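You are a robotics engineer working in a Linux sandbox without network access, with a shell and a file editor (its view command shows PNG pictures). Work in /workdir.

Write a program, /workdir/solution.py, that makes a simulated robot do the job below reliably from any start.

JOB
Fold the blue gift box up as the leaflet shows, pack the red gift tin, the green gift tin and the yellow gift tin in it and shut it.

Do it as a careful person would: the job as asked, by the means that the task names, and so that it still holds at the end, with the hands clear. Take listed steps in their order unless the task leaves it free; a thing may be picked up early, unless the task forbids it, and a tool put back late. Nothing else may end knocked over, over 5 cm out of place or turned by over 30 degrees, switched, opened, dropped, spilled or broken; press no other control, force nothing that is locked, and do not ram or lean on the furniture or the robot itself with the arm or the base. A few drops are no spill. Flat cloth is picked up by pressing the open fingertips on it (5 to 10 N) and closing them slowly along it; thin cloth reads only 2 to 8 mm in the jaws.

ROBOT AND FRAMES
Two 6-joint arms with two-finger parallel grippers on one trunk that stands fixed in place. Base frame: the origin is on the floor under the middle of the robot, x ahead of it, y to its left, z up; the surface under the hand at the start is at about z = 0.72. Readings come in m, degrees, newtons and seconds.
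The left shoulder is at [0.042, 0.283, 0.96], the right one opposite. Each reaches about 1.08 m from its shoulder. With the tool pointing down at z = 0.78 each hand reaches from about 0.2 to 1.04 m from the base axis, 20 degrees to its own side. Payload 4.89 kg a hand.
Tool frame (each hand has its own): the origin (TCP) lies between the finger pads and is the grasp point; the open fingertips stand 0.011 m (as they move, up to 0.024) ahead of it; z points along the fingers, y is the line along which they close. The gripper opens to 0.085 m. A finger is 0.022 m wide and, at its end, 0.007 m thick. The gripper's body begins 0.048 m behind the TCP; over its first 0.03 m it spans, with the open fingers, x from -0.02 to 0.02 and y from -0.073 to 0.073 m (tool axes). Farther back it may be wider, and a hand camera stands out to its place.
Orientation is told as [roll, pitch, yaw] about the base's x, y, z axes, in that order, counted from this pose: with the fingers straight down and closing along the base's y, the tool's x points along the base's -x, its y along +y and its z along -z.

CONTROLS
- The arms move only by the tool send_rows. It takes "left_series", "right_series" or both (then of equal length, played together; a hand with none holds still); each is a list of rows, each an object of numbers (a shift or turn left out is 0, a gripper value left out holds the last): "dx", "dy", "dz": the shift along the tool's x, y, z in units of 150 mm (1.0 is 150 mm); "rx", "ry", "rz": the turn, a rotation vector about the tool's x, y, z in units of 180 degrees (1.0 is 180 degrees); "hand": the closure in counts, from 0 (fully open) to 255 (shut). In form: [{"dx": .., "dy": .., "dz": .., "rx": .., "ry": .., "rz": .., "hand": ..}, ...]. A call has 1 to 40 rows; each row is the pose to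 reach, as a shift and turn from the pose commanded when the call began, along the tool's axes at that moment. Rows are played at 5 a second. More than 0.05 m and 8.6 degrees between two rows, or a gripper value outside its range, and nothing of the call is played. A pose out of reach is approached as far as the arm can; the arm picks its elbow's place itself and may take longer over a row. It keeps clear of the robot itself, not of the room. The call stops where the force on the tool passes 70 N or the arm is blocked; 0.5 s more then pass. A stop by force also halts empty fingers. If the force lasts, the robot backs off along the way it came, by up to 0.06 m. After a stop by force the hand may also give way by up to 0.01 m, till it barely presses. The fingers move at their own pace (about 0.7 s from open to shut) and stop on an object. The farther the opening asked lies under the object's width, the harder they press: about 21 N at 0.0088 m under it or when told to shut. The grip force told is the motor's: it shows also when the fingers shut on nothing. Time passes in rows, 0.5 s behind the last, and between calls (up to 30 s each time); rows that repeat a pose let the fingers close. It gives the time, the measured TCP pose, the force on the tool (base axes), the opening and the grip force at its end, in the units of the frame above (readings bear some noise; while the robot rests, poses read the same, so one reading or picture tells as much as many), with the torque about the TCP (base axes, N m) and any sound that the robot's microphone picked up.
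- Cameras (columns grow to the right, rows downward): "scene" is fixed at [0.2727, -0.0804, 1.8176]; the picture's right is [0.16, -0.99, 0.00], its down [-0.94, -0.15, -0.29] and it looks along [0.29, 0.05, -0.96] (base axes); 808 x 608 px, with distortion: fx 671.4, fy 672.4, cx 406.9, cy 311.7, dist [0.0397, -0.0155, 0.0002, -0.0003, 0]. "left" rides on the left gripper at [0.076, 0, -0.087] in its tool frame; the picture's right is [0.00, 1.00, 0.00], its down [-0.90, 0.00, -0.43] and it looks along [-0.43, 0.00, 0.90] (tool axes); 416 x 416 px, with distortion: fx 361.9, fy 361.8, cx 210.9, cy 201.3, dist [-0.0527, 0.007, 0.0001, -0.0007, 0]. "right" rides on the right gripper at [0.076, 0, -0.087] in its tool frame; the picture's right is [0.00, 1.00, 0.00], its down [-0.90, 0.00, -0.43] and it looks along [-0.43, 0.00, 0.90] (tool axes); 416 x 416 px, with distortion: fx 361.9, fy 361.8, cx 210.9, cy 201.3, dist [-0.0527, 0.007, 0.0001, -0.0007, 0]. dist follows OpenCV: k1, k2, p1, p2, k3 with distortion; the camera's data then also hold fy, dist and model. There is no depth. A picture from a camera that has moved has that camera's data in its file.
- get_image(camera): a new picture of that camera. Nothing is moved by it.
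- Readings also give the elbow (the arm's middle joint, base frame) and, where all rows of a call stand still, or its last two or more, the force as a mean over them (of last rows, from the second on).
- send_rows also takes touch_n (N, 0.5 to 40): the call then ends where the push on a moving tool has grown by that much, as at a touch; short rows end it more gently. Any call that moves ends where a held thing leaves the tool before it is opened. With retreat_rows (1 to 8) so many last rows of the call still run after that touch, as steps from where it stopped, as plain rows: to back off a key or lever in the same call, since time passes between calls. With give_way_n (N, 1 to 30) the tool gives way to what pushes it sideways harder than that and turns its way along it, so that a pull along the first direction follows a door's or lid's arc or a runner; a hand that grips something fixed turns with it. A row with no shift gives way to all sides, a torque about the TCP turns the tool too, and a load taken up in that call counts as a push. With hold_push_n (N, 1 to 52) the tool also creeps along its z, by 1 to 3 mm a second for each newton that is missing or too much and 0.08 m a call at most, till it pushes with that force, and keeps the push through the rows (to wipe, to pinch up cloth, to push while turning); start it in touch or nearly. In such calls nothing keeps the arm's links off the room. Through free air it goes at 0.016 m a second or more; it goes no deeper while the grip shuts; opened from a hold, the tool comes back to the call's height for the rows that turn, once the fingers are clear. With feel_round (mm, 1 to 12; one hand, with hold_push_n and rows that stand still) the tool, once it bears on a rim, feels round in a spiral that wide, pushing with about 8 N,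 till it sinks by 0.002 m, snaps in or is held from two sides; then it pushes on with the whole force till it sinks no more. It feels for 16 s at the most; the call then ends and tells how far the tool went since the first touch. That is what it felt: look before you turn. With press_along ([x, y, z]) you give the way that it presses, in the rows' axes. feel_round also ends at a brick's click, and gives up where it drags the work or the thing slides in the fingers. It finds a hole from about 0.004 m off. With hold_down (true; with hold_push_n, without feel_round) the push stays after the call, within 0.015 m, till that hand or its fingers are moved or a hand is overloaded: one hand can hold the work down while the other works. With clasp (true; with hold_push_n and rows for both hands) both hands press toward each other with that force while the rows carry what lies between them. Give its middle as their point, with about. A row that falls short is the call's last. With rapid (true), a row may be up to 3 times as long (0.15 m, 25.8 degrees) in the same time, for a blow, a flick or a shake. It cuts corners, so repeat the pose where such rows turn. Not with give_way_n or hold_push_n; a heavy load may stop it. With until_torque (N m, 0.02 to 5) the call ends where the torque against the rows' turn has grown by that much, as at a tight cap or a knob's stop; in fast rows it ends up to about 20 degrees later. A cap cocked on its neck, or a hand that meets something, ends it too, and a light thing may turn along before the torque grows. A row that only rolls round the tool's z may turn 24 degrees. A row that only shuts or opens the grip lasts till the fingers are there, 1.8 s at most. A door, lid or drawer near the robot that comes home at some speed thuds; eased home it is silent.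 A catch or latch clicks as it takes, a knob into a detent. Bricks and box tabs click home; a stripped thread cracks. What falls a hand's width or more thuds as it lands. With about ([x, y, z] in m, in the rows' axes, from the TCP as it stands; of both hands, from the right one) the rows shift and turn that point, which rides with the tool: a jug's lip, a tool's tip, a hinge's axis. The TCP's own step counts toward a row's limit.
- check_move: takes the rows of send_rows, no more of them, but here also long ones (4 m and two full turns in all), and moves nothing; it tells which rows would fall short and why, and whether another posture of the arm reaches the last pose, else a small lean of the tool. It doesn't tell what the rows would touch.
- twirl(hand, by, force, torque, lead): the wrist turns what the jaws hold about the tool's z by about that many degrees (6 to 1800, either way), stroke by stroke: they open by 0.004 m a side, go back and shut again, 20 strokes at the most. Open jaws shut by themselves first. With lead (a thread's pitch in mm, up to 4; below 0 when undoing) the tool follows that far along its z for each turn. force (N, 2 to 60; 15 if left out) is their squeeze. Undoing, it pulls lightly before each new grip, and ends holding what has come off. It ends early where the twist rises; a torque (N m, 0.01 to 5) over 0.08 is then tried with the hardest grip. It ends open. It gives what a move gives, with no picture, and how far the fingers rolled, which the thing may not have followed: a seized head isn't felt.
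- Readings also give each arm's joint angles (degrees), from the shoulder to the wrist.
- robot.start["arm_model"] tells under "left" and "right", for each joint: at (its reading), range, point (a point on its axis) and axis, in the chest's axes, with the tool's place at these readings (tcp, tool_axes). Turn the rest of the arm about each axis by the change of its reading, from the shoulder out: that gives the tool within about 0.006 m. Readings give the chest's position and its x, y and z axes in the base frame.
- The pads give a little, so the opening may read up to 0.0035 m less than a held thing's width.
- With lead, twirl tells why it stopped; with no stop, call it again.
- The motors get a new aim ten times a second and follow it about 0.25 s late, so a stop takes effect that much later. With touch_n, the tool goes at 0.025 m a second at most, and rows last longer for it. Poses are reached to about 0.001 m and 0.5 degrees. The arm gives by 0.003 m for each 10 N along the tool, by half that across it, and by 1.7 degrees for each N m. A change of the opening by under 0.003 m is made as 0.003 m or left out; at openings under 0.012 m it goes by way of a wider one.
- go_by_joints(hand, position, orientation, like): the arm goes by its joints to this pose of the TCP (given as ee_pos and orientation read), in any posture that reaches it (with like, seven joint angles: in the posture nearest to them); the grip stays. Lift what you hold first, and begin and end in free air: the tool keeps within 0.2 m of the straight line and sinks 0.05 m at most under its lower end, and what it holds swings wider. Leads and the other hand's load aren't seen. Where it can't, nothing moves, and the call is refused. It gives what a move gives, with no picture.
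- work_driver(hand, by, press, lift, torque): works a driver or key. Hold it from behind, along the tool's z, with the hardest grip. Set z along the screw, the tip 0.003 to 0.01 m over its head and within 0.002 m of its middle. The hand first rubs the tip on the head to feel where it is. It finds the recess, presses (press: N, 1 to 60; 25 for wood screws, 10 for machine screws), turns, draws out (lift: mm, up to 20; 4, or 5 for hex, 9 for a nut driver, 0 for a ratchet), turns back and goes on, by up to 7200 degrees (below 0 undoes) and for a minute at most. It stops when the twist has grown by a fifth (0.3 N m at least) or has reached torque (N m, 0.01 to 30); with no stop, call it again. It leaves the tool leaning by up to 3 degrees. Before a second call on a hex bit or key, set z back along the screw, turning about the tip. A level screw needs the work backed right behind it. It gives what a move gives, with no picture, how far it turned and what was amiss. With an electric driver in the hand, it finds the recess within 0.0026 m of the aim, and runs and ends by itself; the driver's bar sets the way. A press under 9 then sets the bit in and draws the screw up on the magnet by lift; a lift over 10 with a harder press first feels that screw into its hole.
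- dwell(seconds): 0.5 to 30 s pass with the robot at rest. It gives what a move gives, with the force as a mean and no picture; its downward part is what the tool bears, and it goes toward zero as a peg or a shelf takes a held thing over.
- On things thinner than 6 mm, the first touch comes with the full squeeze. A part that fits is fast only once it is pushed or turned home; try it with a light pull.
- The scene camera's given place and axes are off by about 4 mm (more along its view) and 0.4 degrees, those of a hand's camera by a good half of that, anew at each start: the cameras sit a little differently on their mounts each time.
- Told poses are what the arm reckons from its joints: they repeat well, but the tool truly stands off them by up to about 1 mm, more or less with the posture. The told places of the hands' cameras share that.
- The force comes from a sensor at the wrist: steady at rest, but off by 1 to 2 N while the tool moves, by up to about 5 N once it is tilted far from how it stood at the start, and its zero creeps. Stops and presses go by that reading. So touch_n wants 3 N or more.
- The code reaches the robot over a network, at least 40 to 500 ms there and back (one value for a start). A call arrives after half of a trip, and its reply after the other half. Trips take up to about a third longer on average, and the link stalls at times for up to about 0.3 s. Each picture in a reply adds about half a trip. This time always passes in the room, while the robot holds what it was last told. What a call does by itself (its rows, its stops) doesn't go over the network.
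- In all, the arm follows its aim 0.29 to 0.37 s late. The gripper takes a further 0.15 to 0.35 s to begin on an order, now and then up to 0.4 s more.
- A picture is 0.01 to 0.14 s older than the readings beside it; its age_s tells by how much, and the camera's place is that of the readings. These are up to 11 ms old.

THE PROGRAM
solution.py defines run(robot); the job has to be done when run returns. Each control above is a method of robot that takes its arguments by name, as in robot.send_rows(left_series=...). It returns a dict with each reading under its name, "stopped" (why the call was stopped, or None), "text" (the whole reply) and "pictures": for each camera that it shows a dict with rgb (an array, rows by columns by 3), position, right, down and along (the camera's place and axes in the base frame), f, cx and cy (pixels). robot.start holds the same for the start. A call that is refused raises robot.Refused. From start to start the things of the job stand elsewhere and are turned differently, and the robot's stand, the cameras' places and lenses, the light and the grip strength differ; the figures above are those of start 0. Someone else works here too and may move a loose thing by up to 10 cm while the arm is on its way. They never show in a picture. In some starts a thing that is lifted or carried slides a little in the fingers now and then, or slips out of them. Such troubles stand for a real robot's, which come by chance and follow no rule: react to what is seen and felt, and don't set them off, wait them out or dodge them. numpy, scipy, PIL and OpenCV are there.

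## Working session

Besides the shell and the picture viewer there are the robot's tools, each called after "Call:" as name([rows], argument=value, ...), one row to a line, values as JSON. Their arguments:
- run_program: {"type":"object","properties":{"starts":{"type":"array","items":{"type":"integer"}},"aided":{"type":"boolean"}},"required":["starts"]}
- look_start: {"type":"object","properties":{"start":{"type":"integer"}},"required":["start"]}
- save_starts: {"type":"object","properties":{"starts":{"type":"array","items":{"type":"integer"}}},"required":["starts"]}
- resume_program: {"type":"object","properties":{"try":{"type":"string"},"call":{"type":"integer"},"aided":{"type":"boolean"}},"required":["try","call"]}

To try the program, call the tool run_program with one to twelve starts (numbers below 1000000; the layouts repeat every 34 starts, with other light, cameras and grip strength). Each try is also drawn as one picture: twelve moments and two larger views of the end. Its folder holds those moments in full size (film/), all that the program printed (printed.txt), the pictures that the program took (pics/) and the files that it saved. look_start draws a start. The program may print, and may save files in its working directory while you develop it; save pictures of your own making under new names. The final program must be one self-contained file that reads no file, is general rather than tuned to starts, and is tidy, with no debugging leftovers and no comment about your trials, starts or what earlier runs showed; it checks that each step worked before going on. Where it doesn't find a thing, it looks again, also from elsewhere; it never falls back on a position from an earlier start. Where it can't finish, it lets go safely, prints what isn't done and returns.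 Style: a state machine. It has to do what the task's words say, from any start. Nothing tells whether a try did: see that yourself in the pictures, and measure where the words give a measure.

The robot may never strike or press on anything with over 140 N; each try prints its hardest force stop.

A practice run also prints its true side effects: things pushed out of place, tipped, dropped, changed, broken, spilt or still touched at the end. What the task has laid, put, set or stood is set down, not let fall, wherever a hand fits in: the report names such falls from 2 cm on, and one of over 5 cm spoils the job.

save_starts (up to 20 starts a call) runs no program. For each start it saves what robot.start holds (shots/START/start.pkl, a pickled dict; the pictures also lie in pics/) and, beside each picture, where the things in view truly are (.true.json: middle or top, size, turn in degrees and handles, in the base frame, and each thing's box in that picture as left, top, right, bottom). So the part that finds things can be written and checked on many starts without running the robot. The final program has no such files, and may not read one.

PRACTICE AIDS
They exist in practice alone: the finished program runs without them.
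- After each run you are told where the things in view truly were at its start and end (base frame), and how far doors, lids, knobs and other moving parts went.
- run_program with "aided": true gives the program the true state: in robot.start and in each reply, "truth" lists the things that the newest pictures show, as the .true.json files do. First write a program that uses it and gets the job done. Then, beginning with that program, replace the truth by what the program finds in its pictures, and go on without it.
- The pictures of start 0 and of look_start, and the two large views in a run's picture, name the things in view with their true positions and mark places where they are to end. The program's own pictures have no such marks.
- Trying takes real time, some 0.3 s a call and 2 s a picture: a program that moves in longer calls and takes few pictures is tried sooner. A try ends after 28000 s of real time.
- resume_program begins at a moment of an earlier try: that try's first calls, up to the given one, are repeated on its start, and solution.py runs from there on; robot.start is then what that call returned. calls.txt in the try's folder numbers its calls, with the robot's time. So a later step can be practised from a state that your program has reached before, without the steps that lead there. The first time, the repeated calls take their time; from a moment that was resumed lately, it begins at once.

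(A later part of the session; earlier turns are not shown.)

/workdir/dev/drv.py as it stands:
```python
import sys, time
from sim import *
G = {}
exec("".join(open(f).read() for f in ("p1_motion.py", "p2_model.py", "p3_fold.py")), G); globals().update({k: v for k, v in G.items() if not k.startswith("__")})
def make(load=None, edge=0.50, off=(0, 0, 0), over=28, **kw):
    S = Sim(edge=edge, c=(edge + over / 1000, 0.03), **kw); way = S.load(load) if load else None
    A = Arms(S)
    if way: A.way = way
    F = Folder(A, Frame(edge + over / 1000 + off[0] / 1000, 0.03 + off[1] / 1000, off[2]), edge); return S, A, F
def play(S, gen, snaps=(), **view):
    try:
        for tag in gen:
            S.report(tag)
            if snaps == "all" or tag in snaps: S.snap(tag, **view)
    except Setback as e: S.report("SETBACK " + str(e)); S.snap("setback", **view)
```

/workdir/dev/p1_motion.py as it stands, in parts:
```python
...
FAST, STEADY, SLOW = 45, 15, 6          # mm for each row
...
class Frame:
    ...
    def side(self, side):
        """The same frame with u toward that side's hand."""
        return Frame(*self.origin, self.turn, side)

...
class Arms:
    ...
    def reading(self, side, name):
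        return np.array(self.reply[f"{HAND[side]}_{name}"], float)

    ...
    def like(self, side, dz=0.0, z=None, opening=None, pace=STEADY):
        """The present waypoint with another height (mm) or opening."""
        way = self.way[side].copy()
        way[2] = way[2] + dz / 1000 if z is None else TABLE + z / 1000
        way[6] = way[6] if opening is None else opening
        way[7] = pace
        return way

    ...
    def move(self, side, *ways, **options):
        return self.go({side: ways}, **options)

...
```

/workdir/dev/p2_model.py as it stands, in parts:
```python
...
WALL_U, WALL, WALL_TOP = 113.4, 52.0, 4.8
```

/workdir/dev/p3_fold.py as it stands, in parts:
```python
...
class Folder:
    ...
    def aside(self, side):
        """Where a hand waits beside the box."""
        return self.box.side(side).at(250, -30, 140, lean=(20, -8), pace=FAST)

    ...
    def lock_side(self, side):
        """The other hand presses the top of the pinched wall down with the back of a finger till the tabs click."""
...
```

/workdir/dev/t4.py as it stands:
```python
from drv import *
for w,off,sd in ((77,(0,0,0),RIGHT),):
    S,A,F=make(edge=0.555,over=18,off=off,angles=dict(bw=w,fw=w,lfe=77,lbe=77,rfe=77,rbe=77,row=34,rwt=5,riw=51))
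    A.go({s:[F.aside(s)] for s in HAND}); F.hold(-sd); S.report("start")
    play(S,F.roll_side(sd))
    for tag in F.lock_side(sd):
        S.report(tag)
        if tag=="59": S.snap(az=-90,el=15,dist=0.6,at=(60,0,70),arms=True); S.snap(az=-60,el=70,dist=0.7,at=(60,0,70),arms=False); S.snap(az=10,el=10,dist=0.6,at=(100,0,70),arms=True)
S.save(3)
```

```bash
cd /workdir; ls; ls dev runs; wc -l dev/*.py; cat dev/p1_motion.py
```

```text
dev
pics
runs
shots
solution.py
start0
v
dev:
cam.py
crop.py
drv.py
e1.py
e2.py
e3.py
e4.py
e5.py
e6.py
lib0.py
mont.py
p1_motion.py
p2_model.py
p3_fold.py
ref.npy
sim.py
st_back.pkl
st_ears.pkl
st_folded.pkl
st_pressed.pkl
st_roll.pkl
t1.py
t2.py
t3.py
t4.py
t5.py
x0.py
x1.py

runs:
003_start31
004_start31
005_start31
006_start31
007_start31
008_start31
009_start31
010_start31
011_start31
012_start31
013_start31
014_start31
015_start31
016_start31
017_start31
   22 dev/cam.py
    9 dev/crop.py
   15 dev/drv.py
   25 dev/e1.py
   36 dev/e2.py
   16 dev/e3.py
   34 dev/e4.py
   17 dev/e5.py
   34 dev/e6.py
   83 dev/lib0.py
   10 dev/mont.py
  177 dev/p1_motion.py
    7 dev/p2_model.py
  191 dev/p3_fold.py
  232 dev/sim.py
   14 dev/t1.py
    6 dev/t2.py
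   10 dev/t3.py
    9 dev/t4.py
   16 dev/t5.py
   22 dev/x0.py
   15 dev/x1.py
 1000 total
import math
import re

import cv2
import numpy as np
from scipy import optimize
from scipy.spatial.transform import Rotation

TABLE = 0.72
HAND = {-1: "left", 1: "right"}
LEFT, RIGHT = -1, 1
DOWN = np.diag([-1.0, 1.0, -1.0])
FAST, STEADY, SLOW = 45, 15, 6          # mm for each row
WIDEST = 85


class Setback(Exception):
    """A step did not go as planned."""


def sin(degrees):
    return math.sin(math.radians(degrees))


def cos(degrees):
    return math.cos(math.radians(degrees))


def wrap(degrees, period=360.0):
    return (degrees + period / 2) % period - period / 2


def turn_matrix(degrees):
    return np.array([[cos(degrees), -sin(degrees)], [sin(degrees), cos(degrees)]])


def sweep(first, last, step=8.0):
    """Evenly spaced values from first to last."""
    return np.linspace(first, last, max(2, math.ceil(abs(last - first) / step) + 1))


# ---------------------------------------------------------------- moving the hands
# A waypoint is [x, y, z of the fingertips' middle (m), spin, lean to +x, lean to +y (degrees),
# opening (mm), pace (mm a row)]. At spin 0 the hand's camera is on the robot's side.

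def tip_ahead(opening):
    """How far the fingertips stand ahead of the TCP (m)."""
    return (math.sqrt(57.5 ** 2 - (opening / 2 - 5.7) ** 2) - 33.0) / 1000


def turn_of(spin, lean_x, lean_y):
    return Rotation.from_rotvec([-lean_y, lean_x, 0.0], degrees=True) * Rotation.from_euler("z", spin, degrees=True)


def spin_and_lean(turn, near):
    """Splits a rotation into the spin next to near and the lean."""
    up = turn.apply([0.0, 0.0, 1.0])
    lean = up[:2] / max(np.hypot(*up[:2]), 1e-9) * math.degrees(math.acos(min(1.0, up[2])))
    spin = (turn_of(0.0, *lean).inv() * turn).as_rotvec(degrees=True)[2]
    return near + wrap(spin - near), *lean


def tool_pose(way):
    axes = turn_of(*way[3:6]).as_matrix() @ DOWN
    return way[:3] - axes[:, 2] * tip_ahead(way[6]), axes


class Frame:
    """A level frame on the table, in mm: u to the right, v away from the robot at turn 0."""

    def __init__(self, x, y, turn, mirror=1):
        self.origin, self.turn, self.mirror = np.array([x, y], float), turn, mirror
        self.axes = turn_matrix(turn) @ np.array([[0.0, 1.0], [-mirror, 0.0]])

    def side(self, side):
        """The same frame with u toward that side's hand."""
        return Frame(*self.origin, self.turn, side)

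    def world(self, points):
        points = np.asarray(points, float) / 1000
        flat = self.origin + points[..., :2] @ self.axes.T
        return flat if points.shape[-1] == 2 else np.concatenate([flat, TABLE + points[..., 2:]], -1)

    def local(self, xy):
        return (np.asarray(xy)[..., :2] - self.origin) @ self.axes * 1000

    def at(self, u, v, z, spin=0.0, lean=(0.0, 0.0), opening=0.0, pace=STEADY):
        return np.array([*self.world([u, v, z]), self.turn + self.mirror * spin,
                         *self.axes @ lean, opening, pace])

    def swung(self, way, point, axis, degrees):
        """A waypoint turned about a line of this frame."""
        centre = self.world(point)
        turn = Rotation.from_rotvec((self.world(np.add(point, axis)) - centre) * 1000 * self.mirror * degrees,
                                    degrees=True)
        return np.array([*centre + turn.apply(way[:3] - centre),
                         *spin_and_lean(turn * turn_of(*way[3:6]), way[3]), *way[6:]])


class Arms:
    """Plays waypoint paths as rows and keeps track of the commanded poses."""

    def __init__(self, robot):
        self.robot, self.reply = robot, robot.start
        self.way = {side: self.measured(side) for side in HAND}
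        self.clicks = 0

    def reading(self, side, name):
        return np.array(self.reply[f"{HAND[side]}_{name}"], float)

    def opening(self, side):
        return float(self.reading(side, "width")) * 1000

    def measured(self, side, opening=None):
        """The measured pose as a waypoint."""
        turn = Rotation.from_euler("xyz", self.reading(side, "orientation"), degrees=True)
        joints = self.reading(side, "joint angles")
        opening = min(self.opening(side), WIDEST) if opening is None else opening
        return np.array([*self.reading(side, "ee_pos") - turn.apply([0.0, 0.0, tip_ahead(opening)]),
                         *spin_and_lean(turn, side * (joints[0] - joints[6])), opening, FAST])

    def like(self, side, dz=0.0, z=None, opening=None, pace=STEADY):
        """The present waypoint with another height (mm) or opening."""
        way = self.way[side].copy()
        way[2] = way[2] + dz / 1000 if z is None else TABLE + z / 1000
        way[6] = way[6] if opening is None else opening
        way[7] = pace
        return way

    def rows_between(self, first, last):
        (p0, r0), (p1, r1) = tool_pose(first), tool_pose(last)
        turn = np.linalg.norm([last[3] - first[3], np.hypot(*(last[4:6] - first[4:6]))])
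        turn = max(turn, math.degrees(Rotation.from_matrix(r0.T @ r1).magnitude()))
        return max(1, math.ceil(np.linalg.norm(p1 - p0) * 1000 / last[7] - 0.01), math.ceil(turn / 7.8))

    def go(self, paths, carrying=False, **options):
        """Plays {side: [waypoints]} together. Returns True where a touch that was asked for ended it."""
        tracks = {side: [] for side in paths}
        now = {side: self.way[side] for side in paths}
        for index in range(max(map(len, paths.values()))):
            goal = {side: path[min(index, len(path) - 1)] for side, path in paths.items()}
            count = max(self.rows_between(now[side], goal[side]) for side in paths)
            for side in paths:
                tracks[side] += list(np.linspace(now[side], goal[side], count + 1)[1:])
            now = goal
        for first in range(0, max(map(len, tracks.values())), 40):
            part = {side: track[first:first + 40] for side, track in tracks.items()}
            series = {f"{HAND[side]}_series": self.as_rows(side, track) for side, track in part.items()}
            self.reply = self.robot.send_rows(**series, **options)
            self.clicks += "click" in self.reply["text"]
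            stopped = self.reply["stopped"]
            if not stopped:
                self.way.update({side: track[-1] for side, track in part.items()})
                continue
            row = re.search(r"row (\d+)", stopped)
            row = first + (int(row[1]) - 1 if row else 0)
            self.way.update({side: self.measured(side, track[row][6]) for side, track in tracks.items()})
            if "as much as was asked" in stopped:
                return True
            if "left the tool" in stopped and not carrying:
                return self.go({side: track[row:] for side, track in tracks.items()}, **options)
            raise Setback(f"a move was stopped: {stopped}")
        return False

    def move(self, side, *ways, **options):
        return self.go({side: ways}, **options)

    def as_rows(self, side, track):
        origin, axes = tool_pose(self.way[side])
        rows = []
        for way in track:
            position, turned = tool_pose(way)
            shift = axes.T @ (position - origin) / 0.15
            turn = Rotation.from_matrix(axes.T @ turned).as_rotvec() / math.pi
            row = dict(zip(("dx", "dy", "dz", "rx", "ry", "rz"), map(float, [*shift, *turn])))
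            rows.append({**row, "hand": float(np.clip(255 * (1 - way[6] / WIDEST), 0, 255))})
        return rows
```

```bash
cd /workdir/dev; cat p2_model.py p3_fold.py x0.py x1.py
```

```text
# ---------------------------------------------------------------- the box (mm)

CARD = 1.6
BASE_U, BASE_V = 115.8, 66.1
WALL_U, WALL, WALL_TOP = 113.4, 52.0, 4.8


# ---------------------------------------------------------------- folding
# Paths are given in the box's frame, seen from the working hand: u points to that hand's side.

CLEAR = 260             # height (mm) at which a hand passes over the standing lid
INWARD = -90            # spin with the camera toward the other hand
OUTWARD = 90
ALONG_U, ALONG_V, UPRIGHT = np.eye(3)


def tip_height(lean):
    """Height of the fingertips' middle when their lowest edge lies on the card."""
    return CARD + 11 * abs(sin(lean))


def push_point(hinge, toward, angle, reach, stand_off):
    """(along, z) of a point that lies behind a panel which has turned by angle about its hinge."""
    return (hinge + toward * (reach * cos(angle) + stand_off * sin(angle)),
            CARD / 2 + reach * sin(angle) - stand_off * cos(angle))


class Folder:
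    def __init__(self, arms, box, edge):
        self.arms, self.box, self.edge = arms, box, edge

    def edge_v(self, side, u):
        """Where the table's edge passes under the box at this u."""
        frame = self.box.side(side)
        return (self.edge - frame.world((u, 0))[0]) * 1000 / frame.axes[0, 1]

    def aside(self, side):
        """Where a hand waits beside the box."""
        return self.box.side(side).at(250, -30, 140, lean=(20, -8), pace=FAST)

    def hold(self, side, u=52, v=3, lean=(22, -7), spin=OUTWARD, opening=0.0):
        """Presses the box onto the table with the fingertips."""
        def over(height, pace, out=0):
            return self.box.side(side).at(u + out, v, tip_height(lean[0] if spin else lean[1]) + height, spin, lean, opening, pace)

        self.arms.move(side, over(100, FAST, 30), over(65, 30, 5), over(8, 20), over(-8, 5))

    def let_go(self, side):
        self.arms.move(side, self.arms.like(side, dz=15, pace=SLOW), self.arms.like(side, z=100, pace=30), self.aside(side))

    def slide(self, goal, points):
        """Presses both hands on the card at points {side: (u, v)} and slides it to the goal."""
        start = self.box

        def on(frame, side, height, pace):
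            way = frame.at(*points[side], CARD + height, pace=pace)
            way[3] = side * 45 + (frame.turn - (start.turn + goal.turn) / 2)
            return way

        frames = [Frame(*(start.origin + share * (goal.origin - start.origin)), start.turn + share * (goal.turn - start.turn))
                  for share in np.linspace(0, 1, 8)]
        self.arms.go({side: [on(start, side, 100, FAST), on(start, side, 8, 25), on(start, side, -3, 4)] +
                      [on(frame, side, -3, 10) for frame in frames] + [on(goal, side, 8, SLOW), on(goal, side, 120, 30)]
                      for side in HAND})
        self.box = goal

    def behind_lid(self, angle, pace=STEADY, more_u=0):
        u, reach, stand_off, spin, *lean = (np.interp(angle, [40, 88, 125], column) for column in (
            [88, 88, 20], [120, 110, 95], [12, 10, 7], [-70, -20, 0], [75, 55, 25], [0, 28, 22]))
        return self.box.side(LEFT).at(u + more_u, *push_point(BASE_V, 1, angle, reach, stand_off), spin, lean, pace=pace)

    def raise_back(self):
        """Rocks the base over the table's edge so that the lid rises, gets a finger under it and stands it up."""
        arms, behind = self.arms, self.behind_lid
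        edge = self.edge_v(RIGHT, 65)
        self.hold(RIGHT, 65, edge - 3, (30, 0), OUTWARD, 36)
        flat = arms.way[RIGHT]
        rock = [self.box.side(RIGHT).swung(flat, (0, edge, 0), ALONG_U, angle) for angle in sweep(0, 30, 4)]
        start = behind(34, 30, 100)
        arms.go({RIGHT: [flat, *rock], LEFT: [start + [0, 0, 0.08, 0, 0, 0, 0, 15], start]})
        arms.move(LEFT, behind(34, 25))
        yield "rocked"
        arms.move(RIGHT, *rock[::-1])
        arms.move(LEFT, *map(behind, sweep(34, 92)), behind(92))
        yield "92"
        arms.move(LEFT, *[behind(angle, 25) for angle in sweep(92, 34)])
        self.let_go(RIGHT)
        yield "rest"

    def fold_back(self):
        """Overfolds the back wall so that it springs back to nearly upright."""
        arms, behind, at = self.arms, self.behind_lid, self.box.side(LEFT).at
        self.hold(RIGHT, 156, self.edge_v(RIGHT, 156) + 8, (52, 0), INWARD, 36)
        above = at(0, 36, 44, 0, (20, 15), pace=STEADY)
        arms.move(LEFT, *map(behind, sweep(34, 130)), above, at(0, 34, 28, 0, (20, 0), pace=8), *[at(0, 34, 8, 0, (20, 0), pace=4)] * 2)
        yield "over"
        arms.move(LEFT, at(0, 30, 28, 0, (20, 5), pace=10), *[behind(angle, 25) for angle in sweep(138, 72, 12)], behind(72, 30, 170), self.aside(LEFT))
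        self.let_go(RIGHT)
        yield "rest"

    def fold_front(self):
        """Lifts the overhanging front wall from below and overfolds it."""
        def tip(v, z, lean=33, pace=STEADY):
            return self.box.side(LEFT).at(65, v - 11 * cos(lean), z - 11 * sin(lean), lean=(10, -lean), pace=pace)

        def behind(angle, pace=8, reach=42):
            return tip(*push_point(-BASE_V, -1, angle, reach, CARD / 2), np.interp(angle, [70, 130], [33, 18]), pace)

        self.hold(RIGHT, 55, 12, (14, -16), 0)
        self.arms.move(LEFT, tip(-128, 90, 20, FAST), tip(-130, 0, 25, 25), tip(-116, -32, 30), tip(-104, -32), tip(-104, -12, pace=7),
                       *map(behind, sweep(0, 130, 12)), tip(-18, 40, 8, SLOW), *[tip(-10, 13, 8, 4)] * 2)
        yield "over"
        self.arms.move(LEFT, tip(-18, 40, 8, 10), *[behind(angle, STEADY) for angle in sweep(130, 75, 18)], behind(75, STEADY, 100), self.aside(LEFT))
        yield "rest"

    def fold_ear(self, side, toward, wall_angle):
        """Sweeps the ear of the front (toward = -1) or back (1) wall far in, so that it springs back to square."""
        up = np.array([0, toward * cos(wall_angle), sin(wall_angle)])
        inward = np.array([0, -toward * sin(wall_angle), cos(wall_angle)])
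        root = np.array([WALL_U, toward * BASE_V, CARD / 2]) + 26 * up

        def behind(angle, pace=12, reach=44, lift=0):
            along, normal = cos(angle) * ALONG_U + sin(angle) * inward, cos(angle) * inward - sin(angle) * ALONG_U
            stand_off = 11 * abs(cos(angle)) + 6 * abs(sin(angle))
            return self.box.side(side).at(*root + reach * along - stand_off * normal + lift * UPRIGHT,
                                          lean=(42, np.interp(angle, [30, 120], [0, -toward * 16 - 6])), pace=pace)

        self.arms.move(side, behind(0, FAST, 150, 80), behind(-45, 30, 110, 40), behind(-80, 25, 75), behind(-80, STEADY),
                       *map(behind, sweep(-65, 152, 15)), behind(152))
        yield "over"
        self.arms.move(side, *[behind(angle, 20) for angle in sweep(152, 65, 25)], behind(50, 25, 65, 20),
                       behind(25, 30, 130, 70))
        yield "rest"

    def crease_side(self, side):
        """Scoops up an overhanging side, takes its inner wall and bends the top of the wall with a twist."""
        at = self.box.side(side).at
        edge = self.edge_v(side, 220) - 27

        def fork(outer, inner, v=-8.0, opening=0.0, reach=28, off=0.0, pace=8):
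            u, z = np.sum([push_point(BASE_U, 1, outer, WALL, 0), push_point(0, 1, (outer + inner) / 2, WALL_TOP, 0),
                           push_point(0, 1, inner, reach, off), (0, -CARD)], 0)
            return at(u, v, z, lean=(90 - inner, 0), opening=opening, pace=pace)

        def scoop(u, z, pace=STEADY):
            return at(u - 20 * cos(56), edge, z + 20 * sin(56), lean=(56, -8), opening=40, pace=pace)

        self.arms.move(side, scoop(260, 80, FAST), scoop(250, 5, 25), scoop(235, -7), scoop(203, -22), scoop(203, -5),
                       fork(25, 34, edge, 40, off=-17), fork(34, 34, edge, 40, off=-19),
                       fork(34, 34, opening=16, off=-7), *[fork(34, 34)] * 4)
        yield "fork"
        self.arms.move(side, *[fork(np.interp(inner, [34, 100], [34, 12]), inner) for inner in sweep(34, 128, 7.7)], fork(12, 128))
        yield "twist"
        self.arms.move(side, *[fork(outer, np.interp(outer, [12, 70], [128, 125])) for outer in sweep(12, 70, 10)], fork(70, 125))
        yield "raise"
        self.arms.move(side, *[fork(outer, outer + 57) for outer in sweep(68, 36, 7.7)], *[fork(36, 93, opening=40)] * 3,
                       fork(36, 93, opening=40, reach=75, pace=STEADY))
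        yield "rest"

    def roll_side(self, side):
        """One finger stands the outer wall up, the other tucks the inner wall down over the ears; then they pinch."""
        at = self.box.side(side).at

        def astride(outer, inner, pace=SLOW, lean=-4):
            (u, z), (du, dz) = np.add(outer, inner) / 2, np.subtract(outer, inner)
            return at(u, -4, z, lean=(math.degrees(math.atan2(-dz, du)), lean), opening=math.hypot(du, dz), pace=pace)

        def behind(angle, reach=38, pace=8):
            outer = push_point(BASE_U, 1, angle, reach, 1)
            return astride(outer, np.add(outer, (-80 * cos(50), 80 * sin(50))), pace)

        face = BASE_U + 1.5
        self.arms.move(side, behind(50, 125, 25), behind(18, 85, STEADY), behind(20, 48), *map(behind, sweep(35, 88, 12)),
                       astride((face, 37), (86, 86)), astride((face, 37), (84, 62)), astride((face, 35), (82, 45)))
        yield "level"
        self.arms.move(side, astride((face, 28), (82, 28), lean=-10), astride((face, 22), (94, 22), 3, -18),
                       astride((face, 18), (105, 18), 3, -18), *[at(WALL_U, -4, 16, lean=(0, -18), pace=4)] * 4)
        yield "pinch"

    def lock_side(self, side):
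        """The other hand presses the top of the pinched wall down with the back of a finger till the tabs click."""
        arms, at = self.arms, self.box.side(side).at

        def over(u, v, z, pace, lean=62):
            return at(u, v, z, lean=(-lean, -12), pace=pace)

        arms.move(-side, arms.like(-side, dz=15, pace=SLOW), arms.like(-side, z=85, pace=25), over(20, 30, 90, 30, 50), over(128, 32, 76, 20))
        yield "over"
        arms.move(-side, over(128, 32, 66, 4))
        yield "66"
        for z in (62, 59, 56):
            arms.go({-side: [over(128, 32, z, 2)], side: [arms.like(side, dz=-2)]})
            yield str(z)
        arms.move(-side, over(128, 32, 76, 8), over(20, 30, 90, 30, 50))
        arms.move(side, *[arms.like(side, opening=30)] * 3)
        yield "open"
        arms.move(side, at(WALL_U, -30, 90, lean=(0, -18), opening=30, pace=25), self.aside(side))
        yield "free"


class T:
    def __init__(s, robot, arms): s.r = robot; s.A = arms; s.T = {}; s.take(robot.start)
    def take(s, rep):
        t = rep.get("truth") or []
        if isinstance(t, dict): t = t["things"]
        s.new = {x["name"]: x for x in t}; s.T.update(s.new)
    def look(s, tag="", cams=("scene",)):
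        new = {}
        for c in cams: s.take(s.r.get_image(camera=c)); new.update(s.new)
        s.new = new; s.show(tag)
    def show(s, tag=""):
        b = s.new.get("blue gift box"); R = s.A.reply
        print(f"{tag} t={R['time']:.0f}", (b["centre"], b["yaw"], b["tilt"]) if b else None, " ".join(f"{s.ab(n)}={t['now']:.0f}" for n, t in s.new.items() if "now" in t and abs(t["now"]) > 1),
              "F", np.round(R["left_force"]).astype(int), np.round(R["right_force"]).astype(int), "clicks", s.A.clicks)
    def ab(s, n): return "".join(w[0] for w in n.split()[3:]) if len(n.split()) > 4 else n.split()[3]
    def angle(s, k): return next(t["now"] for n, t in s.T.items() if "now" in t and s.ab(n) == k)
    def frame(s): b = s.T["blue gift box"]; return Frame(*b["centre"][:2], wrap(b["yaw"] + 90))
    def play(s, gen, name, skip=()):
        for tag in gen:
            if tag not in skip: s.look(name + ":" + tag)
def run(robot):
    A = Arms(robot); t = T(robot, A); EDGE = 0.555; ALL = ("scene", "left", "right")
    t.look("start"); F = Folder(A, t.frame(), EDGE)
    def sync(): F.box = t.frame()
    A.way[LEFT][6] = 0
    try:
        A.move(LEFT, A.like(LEFT, dz=20, pace=SLOW)); A.way[LEFT] = A.measured(LEFT, 0); F.hold(LEFT)
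        for tag in F.roll_side(RIGHT):
            t.look(tag)
            if tag == "level": F.press_ears(LEFT); t.look("ears", ALL)
        F.let_go(LEFT); F.hold(RIGHT); t.look("swapped"); sync()
        t.play(F.crease_side(LEFT), "crease", ["fork", "raise", "twist"]); sync()
        for tag in F.roll_side(LEFT): t.look(tag)
        F.let_go(RIGHT); t.look("end", ALL)
    except Setback as e: print(e); t.look("setback", ALL)
```

```bash
cd /workdir; cat runs/015_start31/printed.txt; sed -n 48,90p runs/015_start31/calls.txt; echo; cat runs/016_start31/printed.txt; cat runs/017_start31/printed.txt; tail -45 runs/017_start31/calls.txt; ls runs/017_start31/pics
```

```text
start t=36 ([0.574, 0.0, 0.721], -90.0, 0) llw=13 bw=46 F [3 5 2] [-1  0 -1] clicks 0
back over t=52 ([0.572, -0.001, 0.721], -89.0, 0) bw=156 rbe=-32 lid=2 llw=12 F [ 1  1 29] [-2  2 20] clicks 0
back rest t=64 ([0.569, -0.001, 0.721], -88.0, 0) llw=12 lbe=-16 rbe=-16 F [0 1 1] [0 0 0] clicks 0
front:over t=82 ([0.572, -0.001, 0.721], -90.0, 0) lfe=-72 fw=162 rfe=-72 bw=82 rbe=-16 lbe=-16 lid=1 F [4 0 9] [ 1 -1 15] clicks 0
front:rest t=86 ([0.572, -0.001, 0.721], -90.0, 0) bw=82 fw=84 rbe=-16 rfe=-34 lid=1 llw=12 F [0 0 1] [ 1 -1 15] clicks 0
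lfe:over t=95 ([0.572, -0.001, 0.721], -90.0, 0) lfe=148 bw=82 fw=79 rbe=-16 rfe=-34 lbe=-16 F [1 3 2] [ 1  0 15] clicks 0
lfe:rest t=98 ([0.572, -0.001, 0.721], -90.0, 0) bw=82 fw=78 rbe=-16 rfe=-34 lid=1 F [1 2 1] [ 1 -2 15] clicks 0
lbe:over t=107 ([0.572, -0.001, 0.721], -90.0, 0) lbe=145 lfe=78 bw=78 llw=12 fw=78 rbe=-16 F [1 2 2] [ 1 -1 15] clicks 0
lbe:rest t=111 ([0.572, -0.001, 0.721], -90.0, 0) bw=78 fw=78 rbe=-16 rfe=-34 lid=1 llw=12 F [1 2 1] [ 0 -2 15] clicks 0
rfe:rest t=132 ([0.571, -0.001, 0.721], -90.0, 0) lbe=77 lfe=78 bw=78 fw=78 llw=12 F [-3  3 21] [-1 -1 -1] clicks 0
rbe:rest t=144 ([0.571, -0.001, 0.721], -90.0, 0) lbe=77 lfe=78 bw=76 fw=78 llw=12 F [-3  2 20] [-1  0 -1] clicks 0
crease:fork t=152 ([0.573, -0.001, 0.721], -89.0, 0) lbe=77 lfe=78 row=34 bw=76 fw=78 rfe=76 rbe=76 F [-1  2 20] [-3 -4  0] clicks 0
crease:twist t=156 ([0.573, -0.001, 0.721], -89.0, 0) riw=99 rfe=78 row=14 rwt=16 rbe=76 lbe=77 lfe=78 bw=76 fw=78 F [-1  2 20] [ 0 -4  4] clicks 0
crease:raise t=160 ([0.573, -0.001, 0.721], -89.0, 0) riw=49 rwt=6 lbe=77 lfe=78 rfe=84 row=71 rbe=84 bw=75 fw=77 F [ 0  2 20] [-1 -1  4] clicks 0
crease:rest t=165 ([0.573, -0.001, 0.721], -89.0, 0) lbe=77 lfe=78 riw=51 bw=75 fw=77 rwt=5 rfe=76 row=34 F [-1  2 20] [ 0 -1  0] clicks 0
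up t=171 ([0.573, -0.001, 0.721], -89.0, 0) riw=51 rwt=5 row=87 rfe=89 rbe=89 lbe=77 lfe=78 bw=74 fw=77 F [-1  2 20] [-2 -2 -2] clicks 0
level t=174 ([0.573, -0.001, 0.721], -89.0, 0) rwt=8 riw=76 row=89 rfe=89 rbe=90 lbe=77 lfe=78 bw=75 fw=76 F [-1  2 20] [-2 -2  1] clicks 0
level2 t=176 ([0.573, -0.001, 0.721], -89.0, 0) rwt=8 riw=87 row=90 rfe=90 rbe=90 lbe=77 lfe=78 bw=76 fw=76 F [ 0  2 20] [-1 -2  4] clicks 0
level3 t=178 ([0.573, -0.001, 0.721], -89.0, 0) rwt=11 riw=93 row=91 rfe=92 rbe=91 lbe=77 lfe=78 bw=77 fw=77 F [ 0  2 20] [ 0 -3  6] clicks 0
down t=181 ([0.573, -0.001, 0.721], -89.0, 0) riw=109 rwt=18 row=90 rfe=90 rbe=90 lbe=77 lfe=78 bw=79 fw=79 F [ 1  2 19] [-6 -1 24] clicks 0
pinch t=186 ([0.573, -0.001, 0.721], -89.0, 0) rwt=59 riw=120 row=90 rfe=90 rbe=90 lbe=77 lfe=78 bw=83 fw=83 F [ 0  1 19] [-3 -1 15] clicks 0
free t=191 ([0.573, -0.001, 0.721], -89.0, 0) lbe=77 lfe=78 bw=84 fw=84 llw=12 rwt=30 riw=69 F [ 0  3 20] [ 0 -1  0] clicks 0
swapped t=201 ([0.572, -0.001, 0.721], -89.0, 0) rbe=82 rfe=83 row=50 riw=69 bw=83 rwt=30 fw=84 llw=12 F [1 1 0] [-3 -2 17] clicks 0
crease:twist t=213 ([0.573, 0.0, 0.721], -90.0, 0) liw=100 lfe=78 low=16 lbe=77 rbe=80 rfe=82 row=50 riw=69 rwt=30 bw=81 fw=83 F [-2  6  0] [-1  0 16] clicks 0
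crease:rest t=222 ([0.573, 0.0, 0.721], -90.0, 0) row=50 rbe=77 rfe=79 riw=69 liw=52 rwt=30 bw=77 fw=79 lwt=4 llw=12 lfe=78 F [ 0 -1  0] [-1 -2 16] clicks 0
up t=228 ([0.573, 0.0, 0.721], -90.0, 0) liw=52 low=83 lfe=88 lbe=88 row=50 rbe=76 riw=69 rfe=78 rwt=30 bw=75 fw=78 F [1 4 2] [-1 -1 16] clicks 0
level t=230 ([0.573, -0.001, 0.721], -90.0, 0) liw=78 low=89 lfe=89 lbe=89 row=50 rbe=76 riw=69 rfe=78 rwt=30 bw=75 fw=78 F [2 2 2] [-1 -1 16] clicks 0
level2 t=232 ([0.573, -0.001, 0.721], -90.0, 0) lwt=7 liw=87 low=90 lfe=90 lbe=91 row=50 rbe=76 rfe=78 riw=69 rwt=30 bw=76 F [1 1 4] [-1 -1 16] clicks 0
level3 t=234 ([0.573, -0.001, 0.721], -90.0, 0) lwt=8 liw=97 low=91 lfe=92 lbe=92 rbe=76 row=48 rfe=77 riw=69 rwt=30 bw=77 F [1 1 5] [-1 -2 16] clicks 0
down t=236 ([0.573, 0.0, 0.721], -90.0, 0) liw=110 low=90 lfe=90 lbe=90 rbe=77 row=46 rfe=77 riw=69 bw=79 rwt=30 fw=79 F [-2 -2 18] [ 0 -1 16] clicks 0
pinch t=240 ([0.573, 0.0, 0.721], -90.0, 0) lwt=58 liw=120 low=90 lfe=90 lbe=90 rbe=80 rfe=80 row=44 riw=69 bw=83 fw=83 F [-2 -1 17] [ 0 -1 16] clicks 0
free t=245 ([0.573, 0.0, 0.721], -90.0, 0) rbe=80 rfe=81 row=44 riw=69 bw=83 fw=84 rwt=30 liw=68 llw=12 F [1 1 0] [-1 -1 16] clicks 0
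end t=250 ([0.573, -0.001, 0.721], -90.0, 0) rwt=30 riw=69 liw=68 llw=12 row=44 low=50 rfe=81 lfe=82 rbe=80 lbe=82 lwt=29 F [1 1 0] [0 0 0] clicks 0
48 151.9 s send_rows
49 152.1 s get_image
50 156.0 s send_rows
51 156.2 s get_image
52 159.9 s send_rows
53 160.2 s get_image
54 164.7 s send_rows
55 164.9 s get_image
56 170.6 s send_rows
57 170.8 s get_image
58 171.2 s get_image
59 171.7 s get_image
60 173.8 s send_rows
61 174.0 s get_image
62 174.3 s get_image
63 174.6 s get_image
64 175.9 s send_rows
65 176.1 s get_image
66 176.4 s get_image
67 176.8 s get_image
68 178.1 s send_rows
69 178.3 s get_image
70 178.6 s get_image
71 178.9 s get_image
72 181.2 s send_rows
73 181.5 s get_image
74 181.8 s get_image
75 182.1 s get_image
76 185.6 s send_rows
77 185.8 s get_image
78 186.1 s get_image
79 186.4 s get_image
80 190.8 s send_rows
81 191.1 s get_image
82 191.4 s get_image
83 191.7 s get_image
84 196.2 s send_rows
85 201.3 s send_rows
86 201.5 s get_image
87 209.4 s send_rows
88 213.2 s send_rows
89 213.4 s get_image
90 217.2 s send_rows

start t=186 ([0.573, -0.001, 0.721], -89.0, 0) rwt=59 riw=120 row=90 rfe=90 rbe=90 lbe=77 lfe=78 bw=83 fw=83 F [ 0  1 19] [-3 -1 15] clicks 0
10.1 18.4 [112.21665817  -5.00935882] 0.7403665143040354
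lifted t=189 ([0.573, -0.001, 0.721], -89.0, 0) rwt=61 riw=119 row=90 rfe=90 lbe=77 lfe=78 llw=12 bw=84 fw=84 rbe=90 F [1 1 0] [-3 -3 14] clicks 0
ears t=194 ([0.573, -0.001, 0.721], -89.0, 0) rwt=61 riw=119 row=90 rfe=90 rbe=90 lbe=76 lfe=77 llw=3 F [1 1 6] [-4 -3 14] clicks 0
6.3 0.2791, -0.3388, 1.315]
left joints allow a turn about the tool's z of: [100.0, -250.0]
chest position: [-0.0004, 0.0001, 0.9601]
chest axes: [[1.0, 0.0, 0.0005], [0.0, 1.0, 0.0], [-0.0005, 0.0, 1.0]]
down t=196 ([0.573, -0.001, 0.721], -89.0, 0) rwt=61 riw=119 row=90 rfe=90 lbe=76 lfe=77 llw=3 F [0 1 6] [-4 -5 24] clicks 0
6.3 .2791, -0.3388, 1.315]
right joints allow a turn about the tool's z of: [150.0, -190.0]
chest position: [-0.0005, 0.0001, 0.9601]
chest axes: [[1.0, 0.0, 0.0006], [0.0, 1.0, 0.0], [-0.0006, 0.0, 1.0]]
down t=198 ([0.573, -0.001, 0.721], -89.0, 0) riw=117 rwt=63 row=90 rfe=90 lbe=76 lfe=78 llw=3 F [0 1 6] [-3 -5 25] clicks 0
6.3 0.281, -0.3391, 1.314]
right joints allow a turn about the tool's z of: [150.0, -190.0]
chest position: [-0.0006, 0.0001, 0.9601]
chest axes: [[1.0, 0.0, 0.0007], [0.0, 1.0, 0.0], [-0.0007, 0.0, 1.0]]
open t=202 ([0.573, -0.001, 0.721], -89.0, 0) row=89 riw=113 rwt=55 rfe=90 lbe=76 lfe=77 llw=2 F [0 0 6] [0 0 0] clicks 0
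.288, -0.3362, 1.3091]
right joints allow a turn about the tool's z of: [150.0, -190.0]
chest position: [-0.0001, 0.0001, 0.9601]
chest axes: [[1.0, 0.0, 0.0001], [0.0, 1.0, 0.0], [-0.0001, 0.0, 1.0]]
start t=165 ([0.573, -0.001, 0.721], -89.0, 0) lbe=77 lfe=78 riw=51 bw=75 fw=77 rwt=5 rfe=76 row=34 F [-1  2 20] [ 0 -1  0] clicks 0
up t=176 ([0.572, -0.001, 0.721], -89.0, 0) riw=51 rwt=5 row=85 rfe=88 rbe=88 lbe=77 lfe=78 bw=74 fw=77 F [-4  2 20] [ 0 -3  0] clicks 0
level t=180 ([0.572, -0.001, 0.721], -89.0, 0) rwt=8 riw=66 row=87 rfe=89 rbe=89 lbe=77 lfe=78 bw=74 fw=77 F [-4  2 20] [-1 -2  0] clicks 0
ears t=185 ([0.572, 0.0, 0.721], -89.0, 0) rwt=8 riw=67 row=86 lfe=79 rfe=90 lbe=78 rbe=90 llw=5 F [-1  1 10] [-1 -2  0] clicks 0
level2 t=188 ([0.572, 0.0, 0.721], -90.0, 0) rwt=14 riw=96 row=89 lfe=79 rfe=90 lbe=78 rbe=90 llw=5 F [-1  0  9] [ 0 -2  1] clicks 0
level3 t=190 ([0.572, 0.0, 0.721], -90.0, 0) rwt=14 riw=122 row=87 lfe=79 rfe=90 lbe=78 rbe=90 llw=5 F [-1  0  9] [ 0 -1  1] clicks 0
down t=192 ([0.572, 0.0, 0.721], -90.0, 0) riw=135 rwt=32 row=91 rfe=90 rbe=90 lfe=79 lbe=78 llw=5 F [-1  1  9] [1 3 4] clicks 0
home t=194 ([0.573, -0.001, 0.721], -90.0, 0) riw=127 row=90 rwt=52 rfe=90 rbe=90 lfe=78 lbe=76 llw=5 F [-1  0  9] [ 1 -2  6] clicks 0
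pinch t=196 ([0.573, -0.001, 0.721], -90.0, 0) riw=125 row=90 rwt=54 rfe=90 rbe=90 lfe=78 lbe=76 llw=5 F [-1  1  9] [-1  0  6] clicks 0
free t=200 ([0.572, -0.002, 0.723], -90.0, 1) lfe=78 lbe=76 llw=4 fw=91 bw=91 lid=-2 rwt=28 F [-1  2  8] [ 0 -1 -1] clicks 0
swapped t=210 ([0.573, -0.002, 0.721], -90.0, 0) rbe=82 rfe=83 row=51 riw=75 bw=82 rwt=28 fw=84 lid=-1 llw=8 F [0 0 1] [-4 -2 19] clicks 0
crease:rest t=229 ([0.574, -0.002, 0.721], -90.0, 0) row=51 riw=75 rfe=79 rbe=77 liw=51 rwt=28 bw=76 fw=79 lwt=4 llw=8 lfe=78 F [-1  0 -1] [-2 -2 19] clicks 0
up t=236 ([0.574, -0.002, 0.721], -90.0, 0) liw=51 lwt=4 low=85 lfe=88 lbe=88 row=51 riw=75 rfe=78 rbe=76 rwt=28 bw=75 F [3 4 1] [-1 -1 19] clicks 0
level t=240 ([0.574, -0.002, 0.721], -90.0, 0) lwt=7 liw=66 low=88 lfe=89 lbe=89 row=51 riw=75 rfe=78 rbe=76 rwt=28 bw=75 F [2 4 2] [-1 -1 19] clicks 0
level2 t=242 ([0.574, -0.002, 0.721], -90.0, 0) lwt=6 liw=86 low=91 lfe=91 lbe=92 row=50 riw=75 rbe=76 rfe=78 rwt=28 bw=75 F [-3  2 13] [ 0 -1 18] clicks 0
level3 t=244 ([0.574, -0.002, 0.721], -90.0, 0) lwt=8 liw=102 low=90 lfe=91 lbe=90 row=48 rbe=76 rfe=77 riw=75 rwt=28 bw=77 F [-6  0 23] [ 0 -1 18] clicks 0
down t=248 ([0.574, 0.007, 0.721], -91.0, 0) liw=114 lwt=16 low=90 lfe=90 lbe=90 rbe=77 row=45 rfe=77 riw=74 rwt=28 bw=80 F [ 2 -6  9] [0 1 2] clicks 0
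home t=250 ([0.573, 0.008, 0.721], -90.0, 0) liw=115 low=90 lwt=16 lfe=90 lbe=90 rbe=78 row=45 rfe=78 riw=74 rwt=28 bw=80 F [3 0 8] [0 1 2] clicks 0
pinch t=252 ([0.573, 0.011, 0.721], -90.0, 0) liw=119 low=90 lwt=16 lfe=90 lbe=90 rbe=78 row=45 rfe=78 riw=74 rwt=28 bw=80 F [ 1 -3  5] [0 0 1] clicks 0
free t=255 ([0.573, 0.012, 0.721], -90.0, 0) rbe=78 row=45 rfe=78 riw=74 rwt=28 bw=80 fw=81 liw=70 lwt=5 F [1 0 1] [-1 -2  3] clicks 0
end t=260 ([0.573, 0.012, 0.721], -90.0, 0) liw=70 lwt=5 llw=8 rwt=28 riw=74 low=50 lfe=80 lbe=80 row=45 rfe=78 F [1 0 0] [0 0 0] clicks 0
62 185.0 s send_rows
63 185.2 s get_image
64 185.6 s get_image
65 185.9 s get_image
66 187.6 s send_rows
67 187.8 s get_image
68 189.5 s send_rows
69 189.7 s get_image
70 192.1 s send_rows
71 192.3 s get_image
72 194.2 s send_rows
73 194.4 s get_image
74 196.3 s send_rows
75 196.6 s get_image
76 199.5 s send_rows
77 199.7 s get_image
78 204.7 s send_rows
79 209.7 s send_rows
80 209.9 s get_image
81 217.4 s send_rows
82 221.2 s send_rows
83 224.9 s send_rows
84 229.3 s send_rows
85 229.5 s get_image
86 236.0 s send_rows
87 236.2 s get_image
88 239.6 s send_rows
89 239.8 s get_image
90 241.5 s send_rows
91 241.7 s get_image
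92 243.5 s send_rows
93 243.7 s get_image
94 246.9 s send_rows
95 248.3 s send_rows
96 248.5 s get_image
97 249.8 s send_rows
98 250.1 s get_image
99 252.0 s send_rows
100 252.2 s get_image
101 255.3 s send_rows
102 255.5 s get_image
103 260.0 s send_rows
104 260.2 s get_image
105 260.5 s get_image
106 260.8 s get_image
074_scene.json
074_scene.png
079_scene.json
079_scene.png
081_scene.json
081_scene.png
083_scene.json
083_scene.png
084_left.json
084_left.png
085_right.json
085_right.png
087_scene.json
087_scene.png
089_scene.json
089_scene.png
091_scene.json
091_scene.png
093_scene.json
093_scene.png
095_scene.json
095_scene.png
097_scene.json
097_scene.png
100_scene.json
100_scene.png
106_scene.json
106_scene.png
108_scene.json
108_scene.png
110_scene.json
110_scene.png
112_scene.json
112_scene.png
114_scene.json
114_scene.png
117_scene.json
117_scene.png
119_scene.json
119_scene.png
121_scene.json
121_scene.png
123_scene.json
123_scene.png
125_scene.json
125_scene.png
126_left.json
126_left.png
127_right.json
127_right.png
```

View /workdir/start0/pics/000_scene.png

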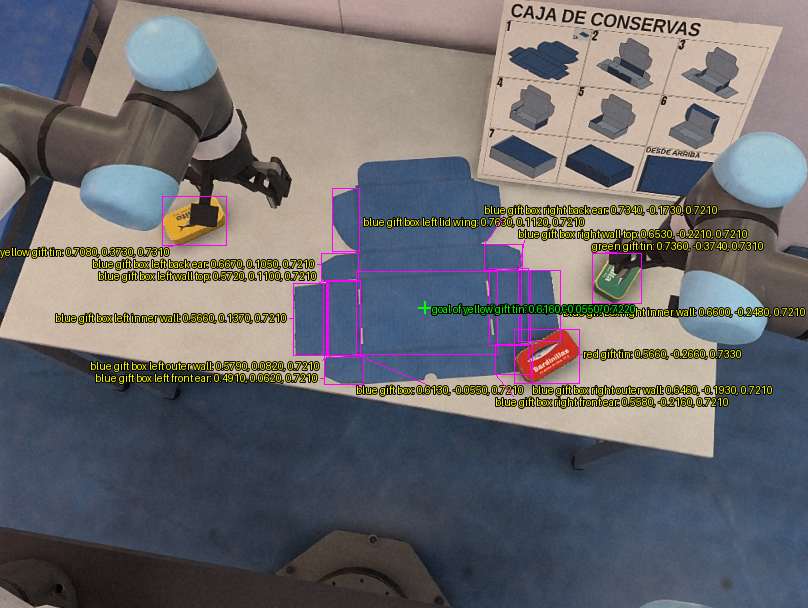

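```bash
cd /workdir/dev; python - <<'E'
import re
s=open('p3_fold.py').read()
i=s.index('    def lock_side')
s=s[:i]+'''    def lock_side(self, side):
        """Leans the hand till its palm lies over the wall that it straddles, and presses the tabs home."""
        arms, at = self.arms, self.box.side(side).at

        def astride(v, z, lean=48, opening=8.0, pace=SLOW):
            return at(WALL_U, v, z, lean=(0, -lean), opening=opening, pace=pace)

        arms.move(side, *[arms.like(side, opening=8.0)] * 3, astride(15, 20, 30), astride(44, 30))
        yield "leaning"
        for z in (24, 21, 18, 15, 12, 9):
            arms.move(side, astride(44, z, pace=2))
            yield str(z)
            if arms.clicks or arms.reading(side, "force")[2] > 32:
                break
        arms.move(side, astride(44, 28), *[astride(44, 28, opening=30)] * 3)
        yield "open"
        arms.move(side, astride(0, 90, 30, 30, 25), self.aside(side))
        yield "free"
'''
open('p3_fold.py','w').write(s)
E
sed -i 's/(77,(0,0,0),RIGHT)/(82,(0,0,0),RIGHT)/; s/tag=="59"/tag=="21"/; s/az=10,el=10/az=0,el=5/' t4.py; python t4.py
```

```text
[start 6s] fw=82 bw=82 lfe=77 rfe=77 lbe=77 rbe=77 row=34 rwt=5 riw=51 x=573 y=30 yaw=-90 lock= | 
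[level 13s] fw=81 bw=81 rfe=89 rbe=89 row=90 rwt=14 riw=98 | r:pad>row=1.7 r:pad>riw=1.8
[pinch 16s] fw=83 bw=83 lid=-1 rfe=90 rbe=90 rwt=51 riw=128 | r:pad>riw=38.1 r:pad>row=30.4
[leaning 19s] fw=84 bw=84 lid=0 row=91 rwt=37 riw=138 | r:pad>riw=3.0
[24 20s] rwt=38 | r:pad>riw=2.3
[21 21s] rwt=39 riw=137 | r:pad>riw=1.9 r:palm>rwt=3.9
[18 22s] rwt=40 | r:palm>rwt=10.1 r:pad>riw=1.5
[15 22s] rfe=89 rbe=89 row=89 rwt=75 riw=103 | r:palm>rwt=14.6 r:pad>riw=1.1
[12 23s] fw=85 bw=85 lid=-1 rwt=91 riw=90 lock=r | r:palm>rwt=14.7
[open 25s] rwt=90 | r:palm>rwt=5.2
[free 27s] lid=0 | 
```

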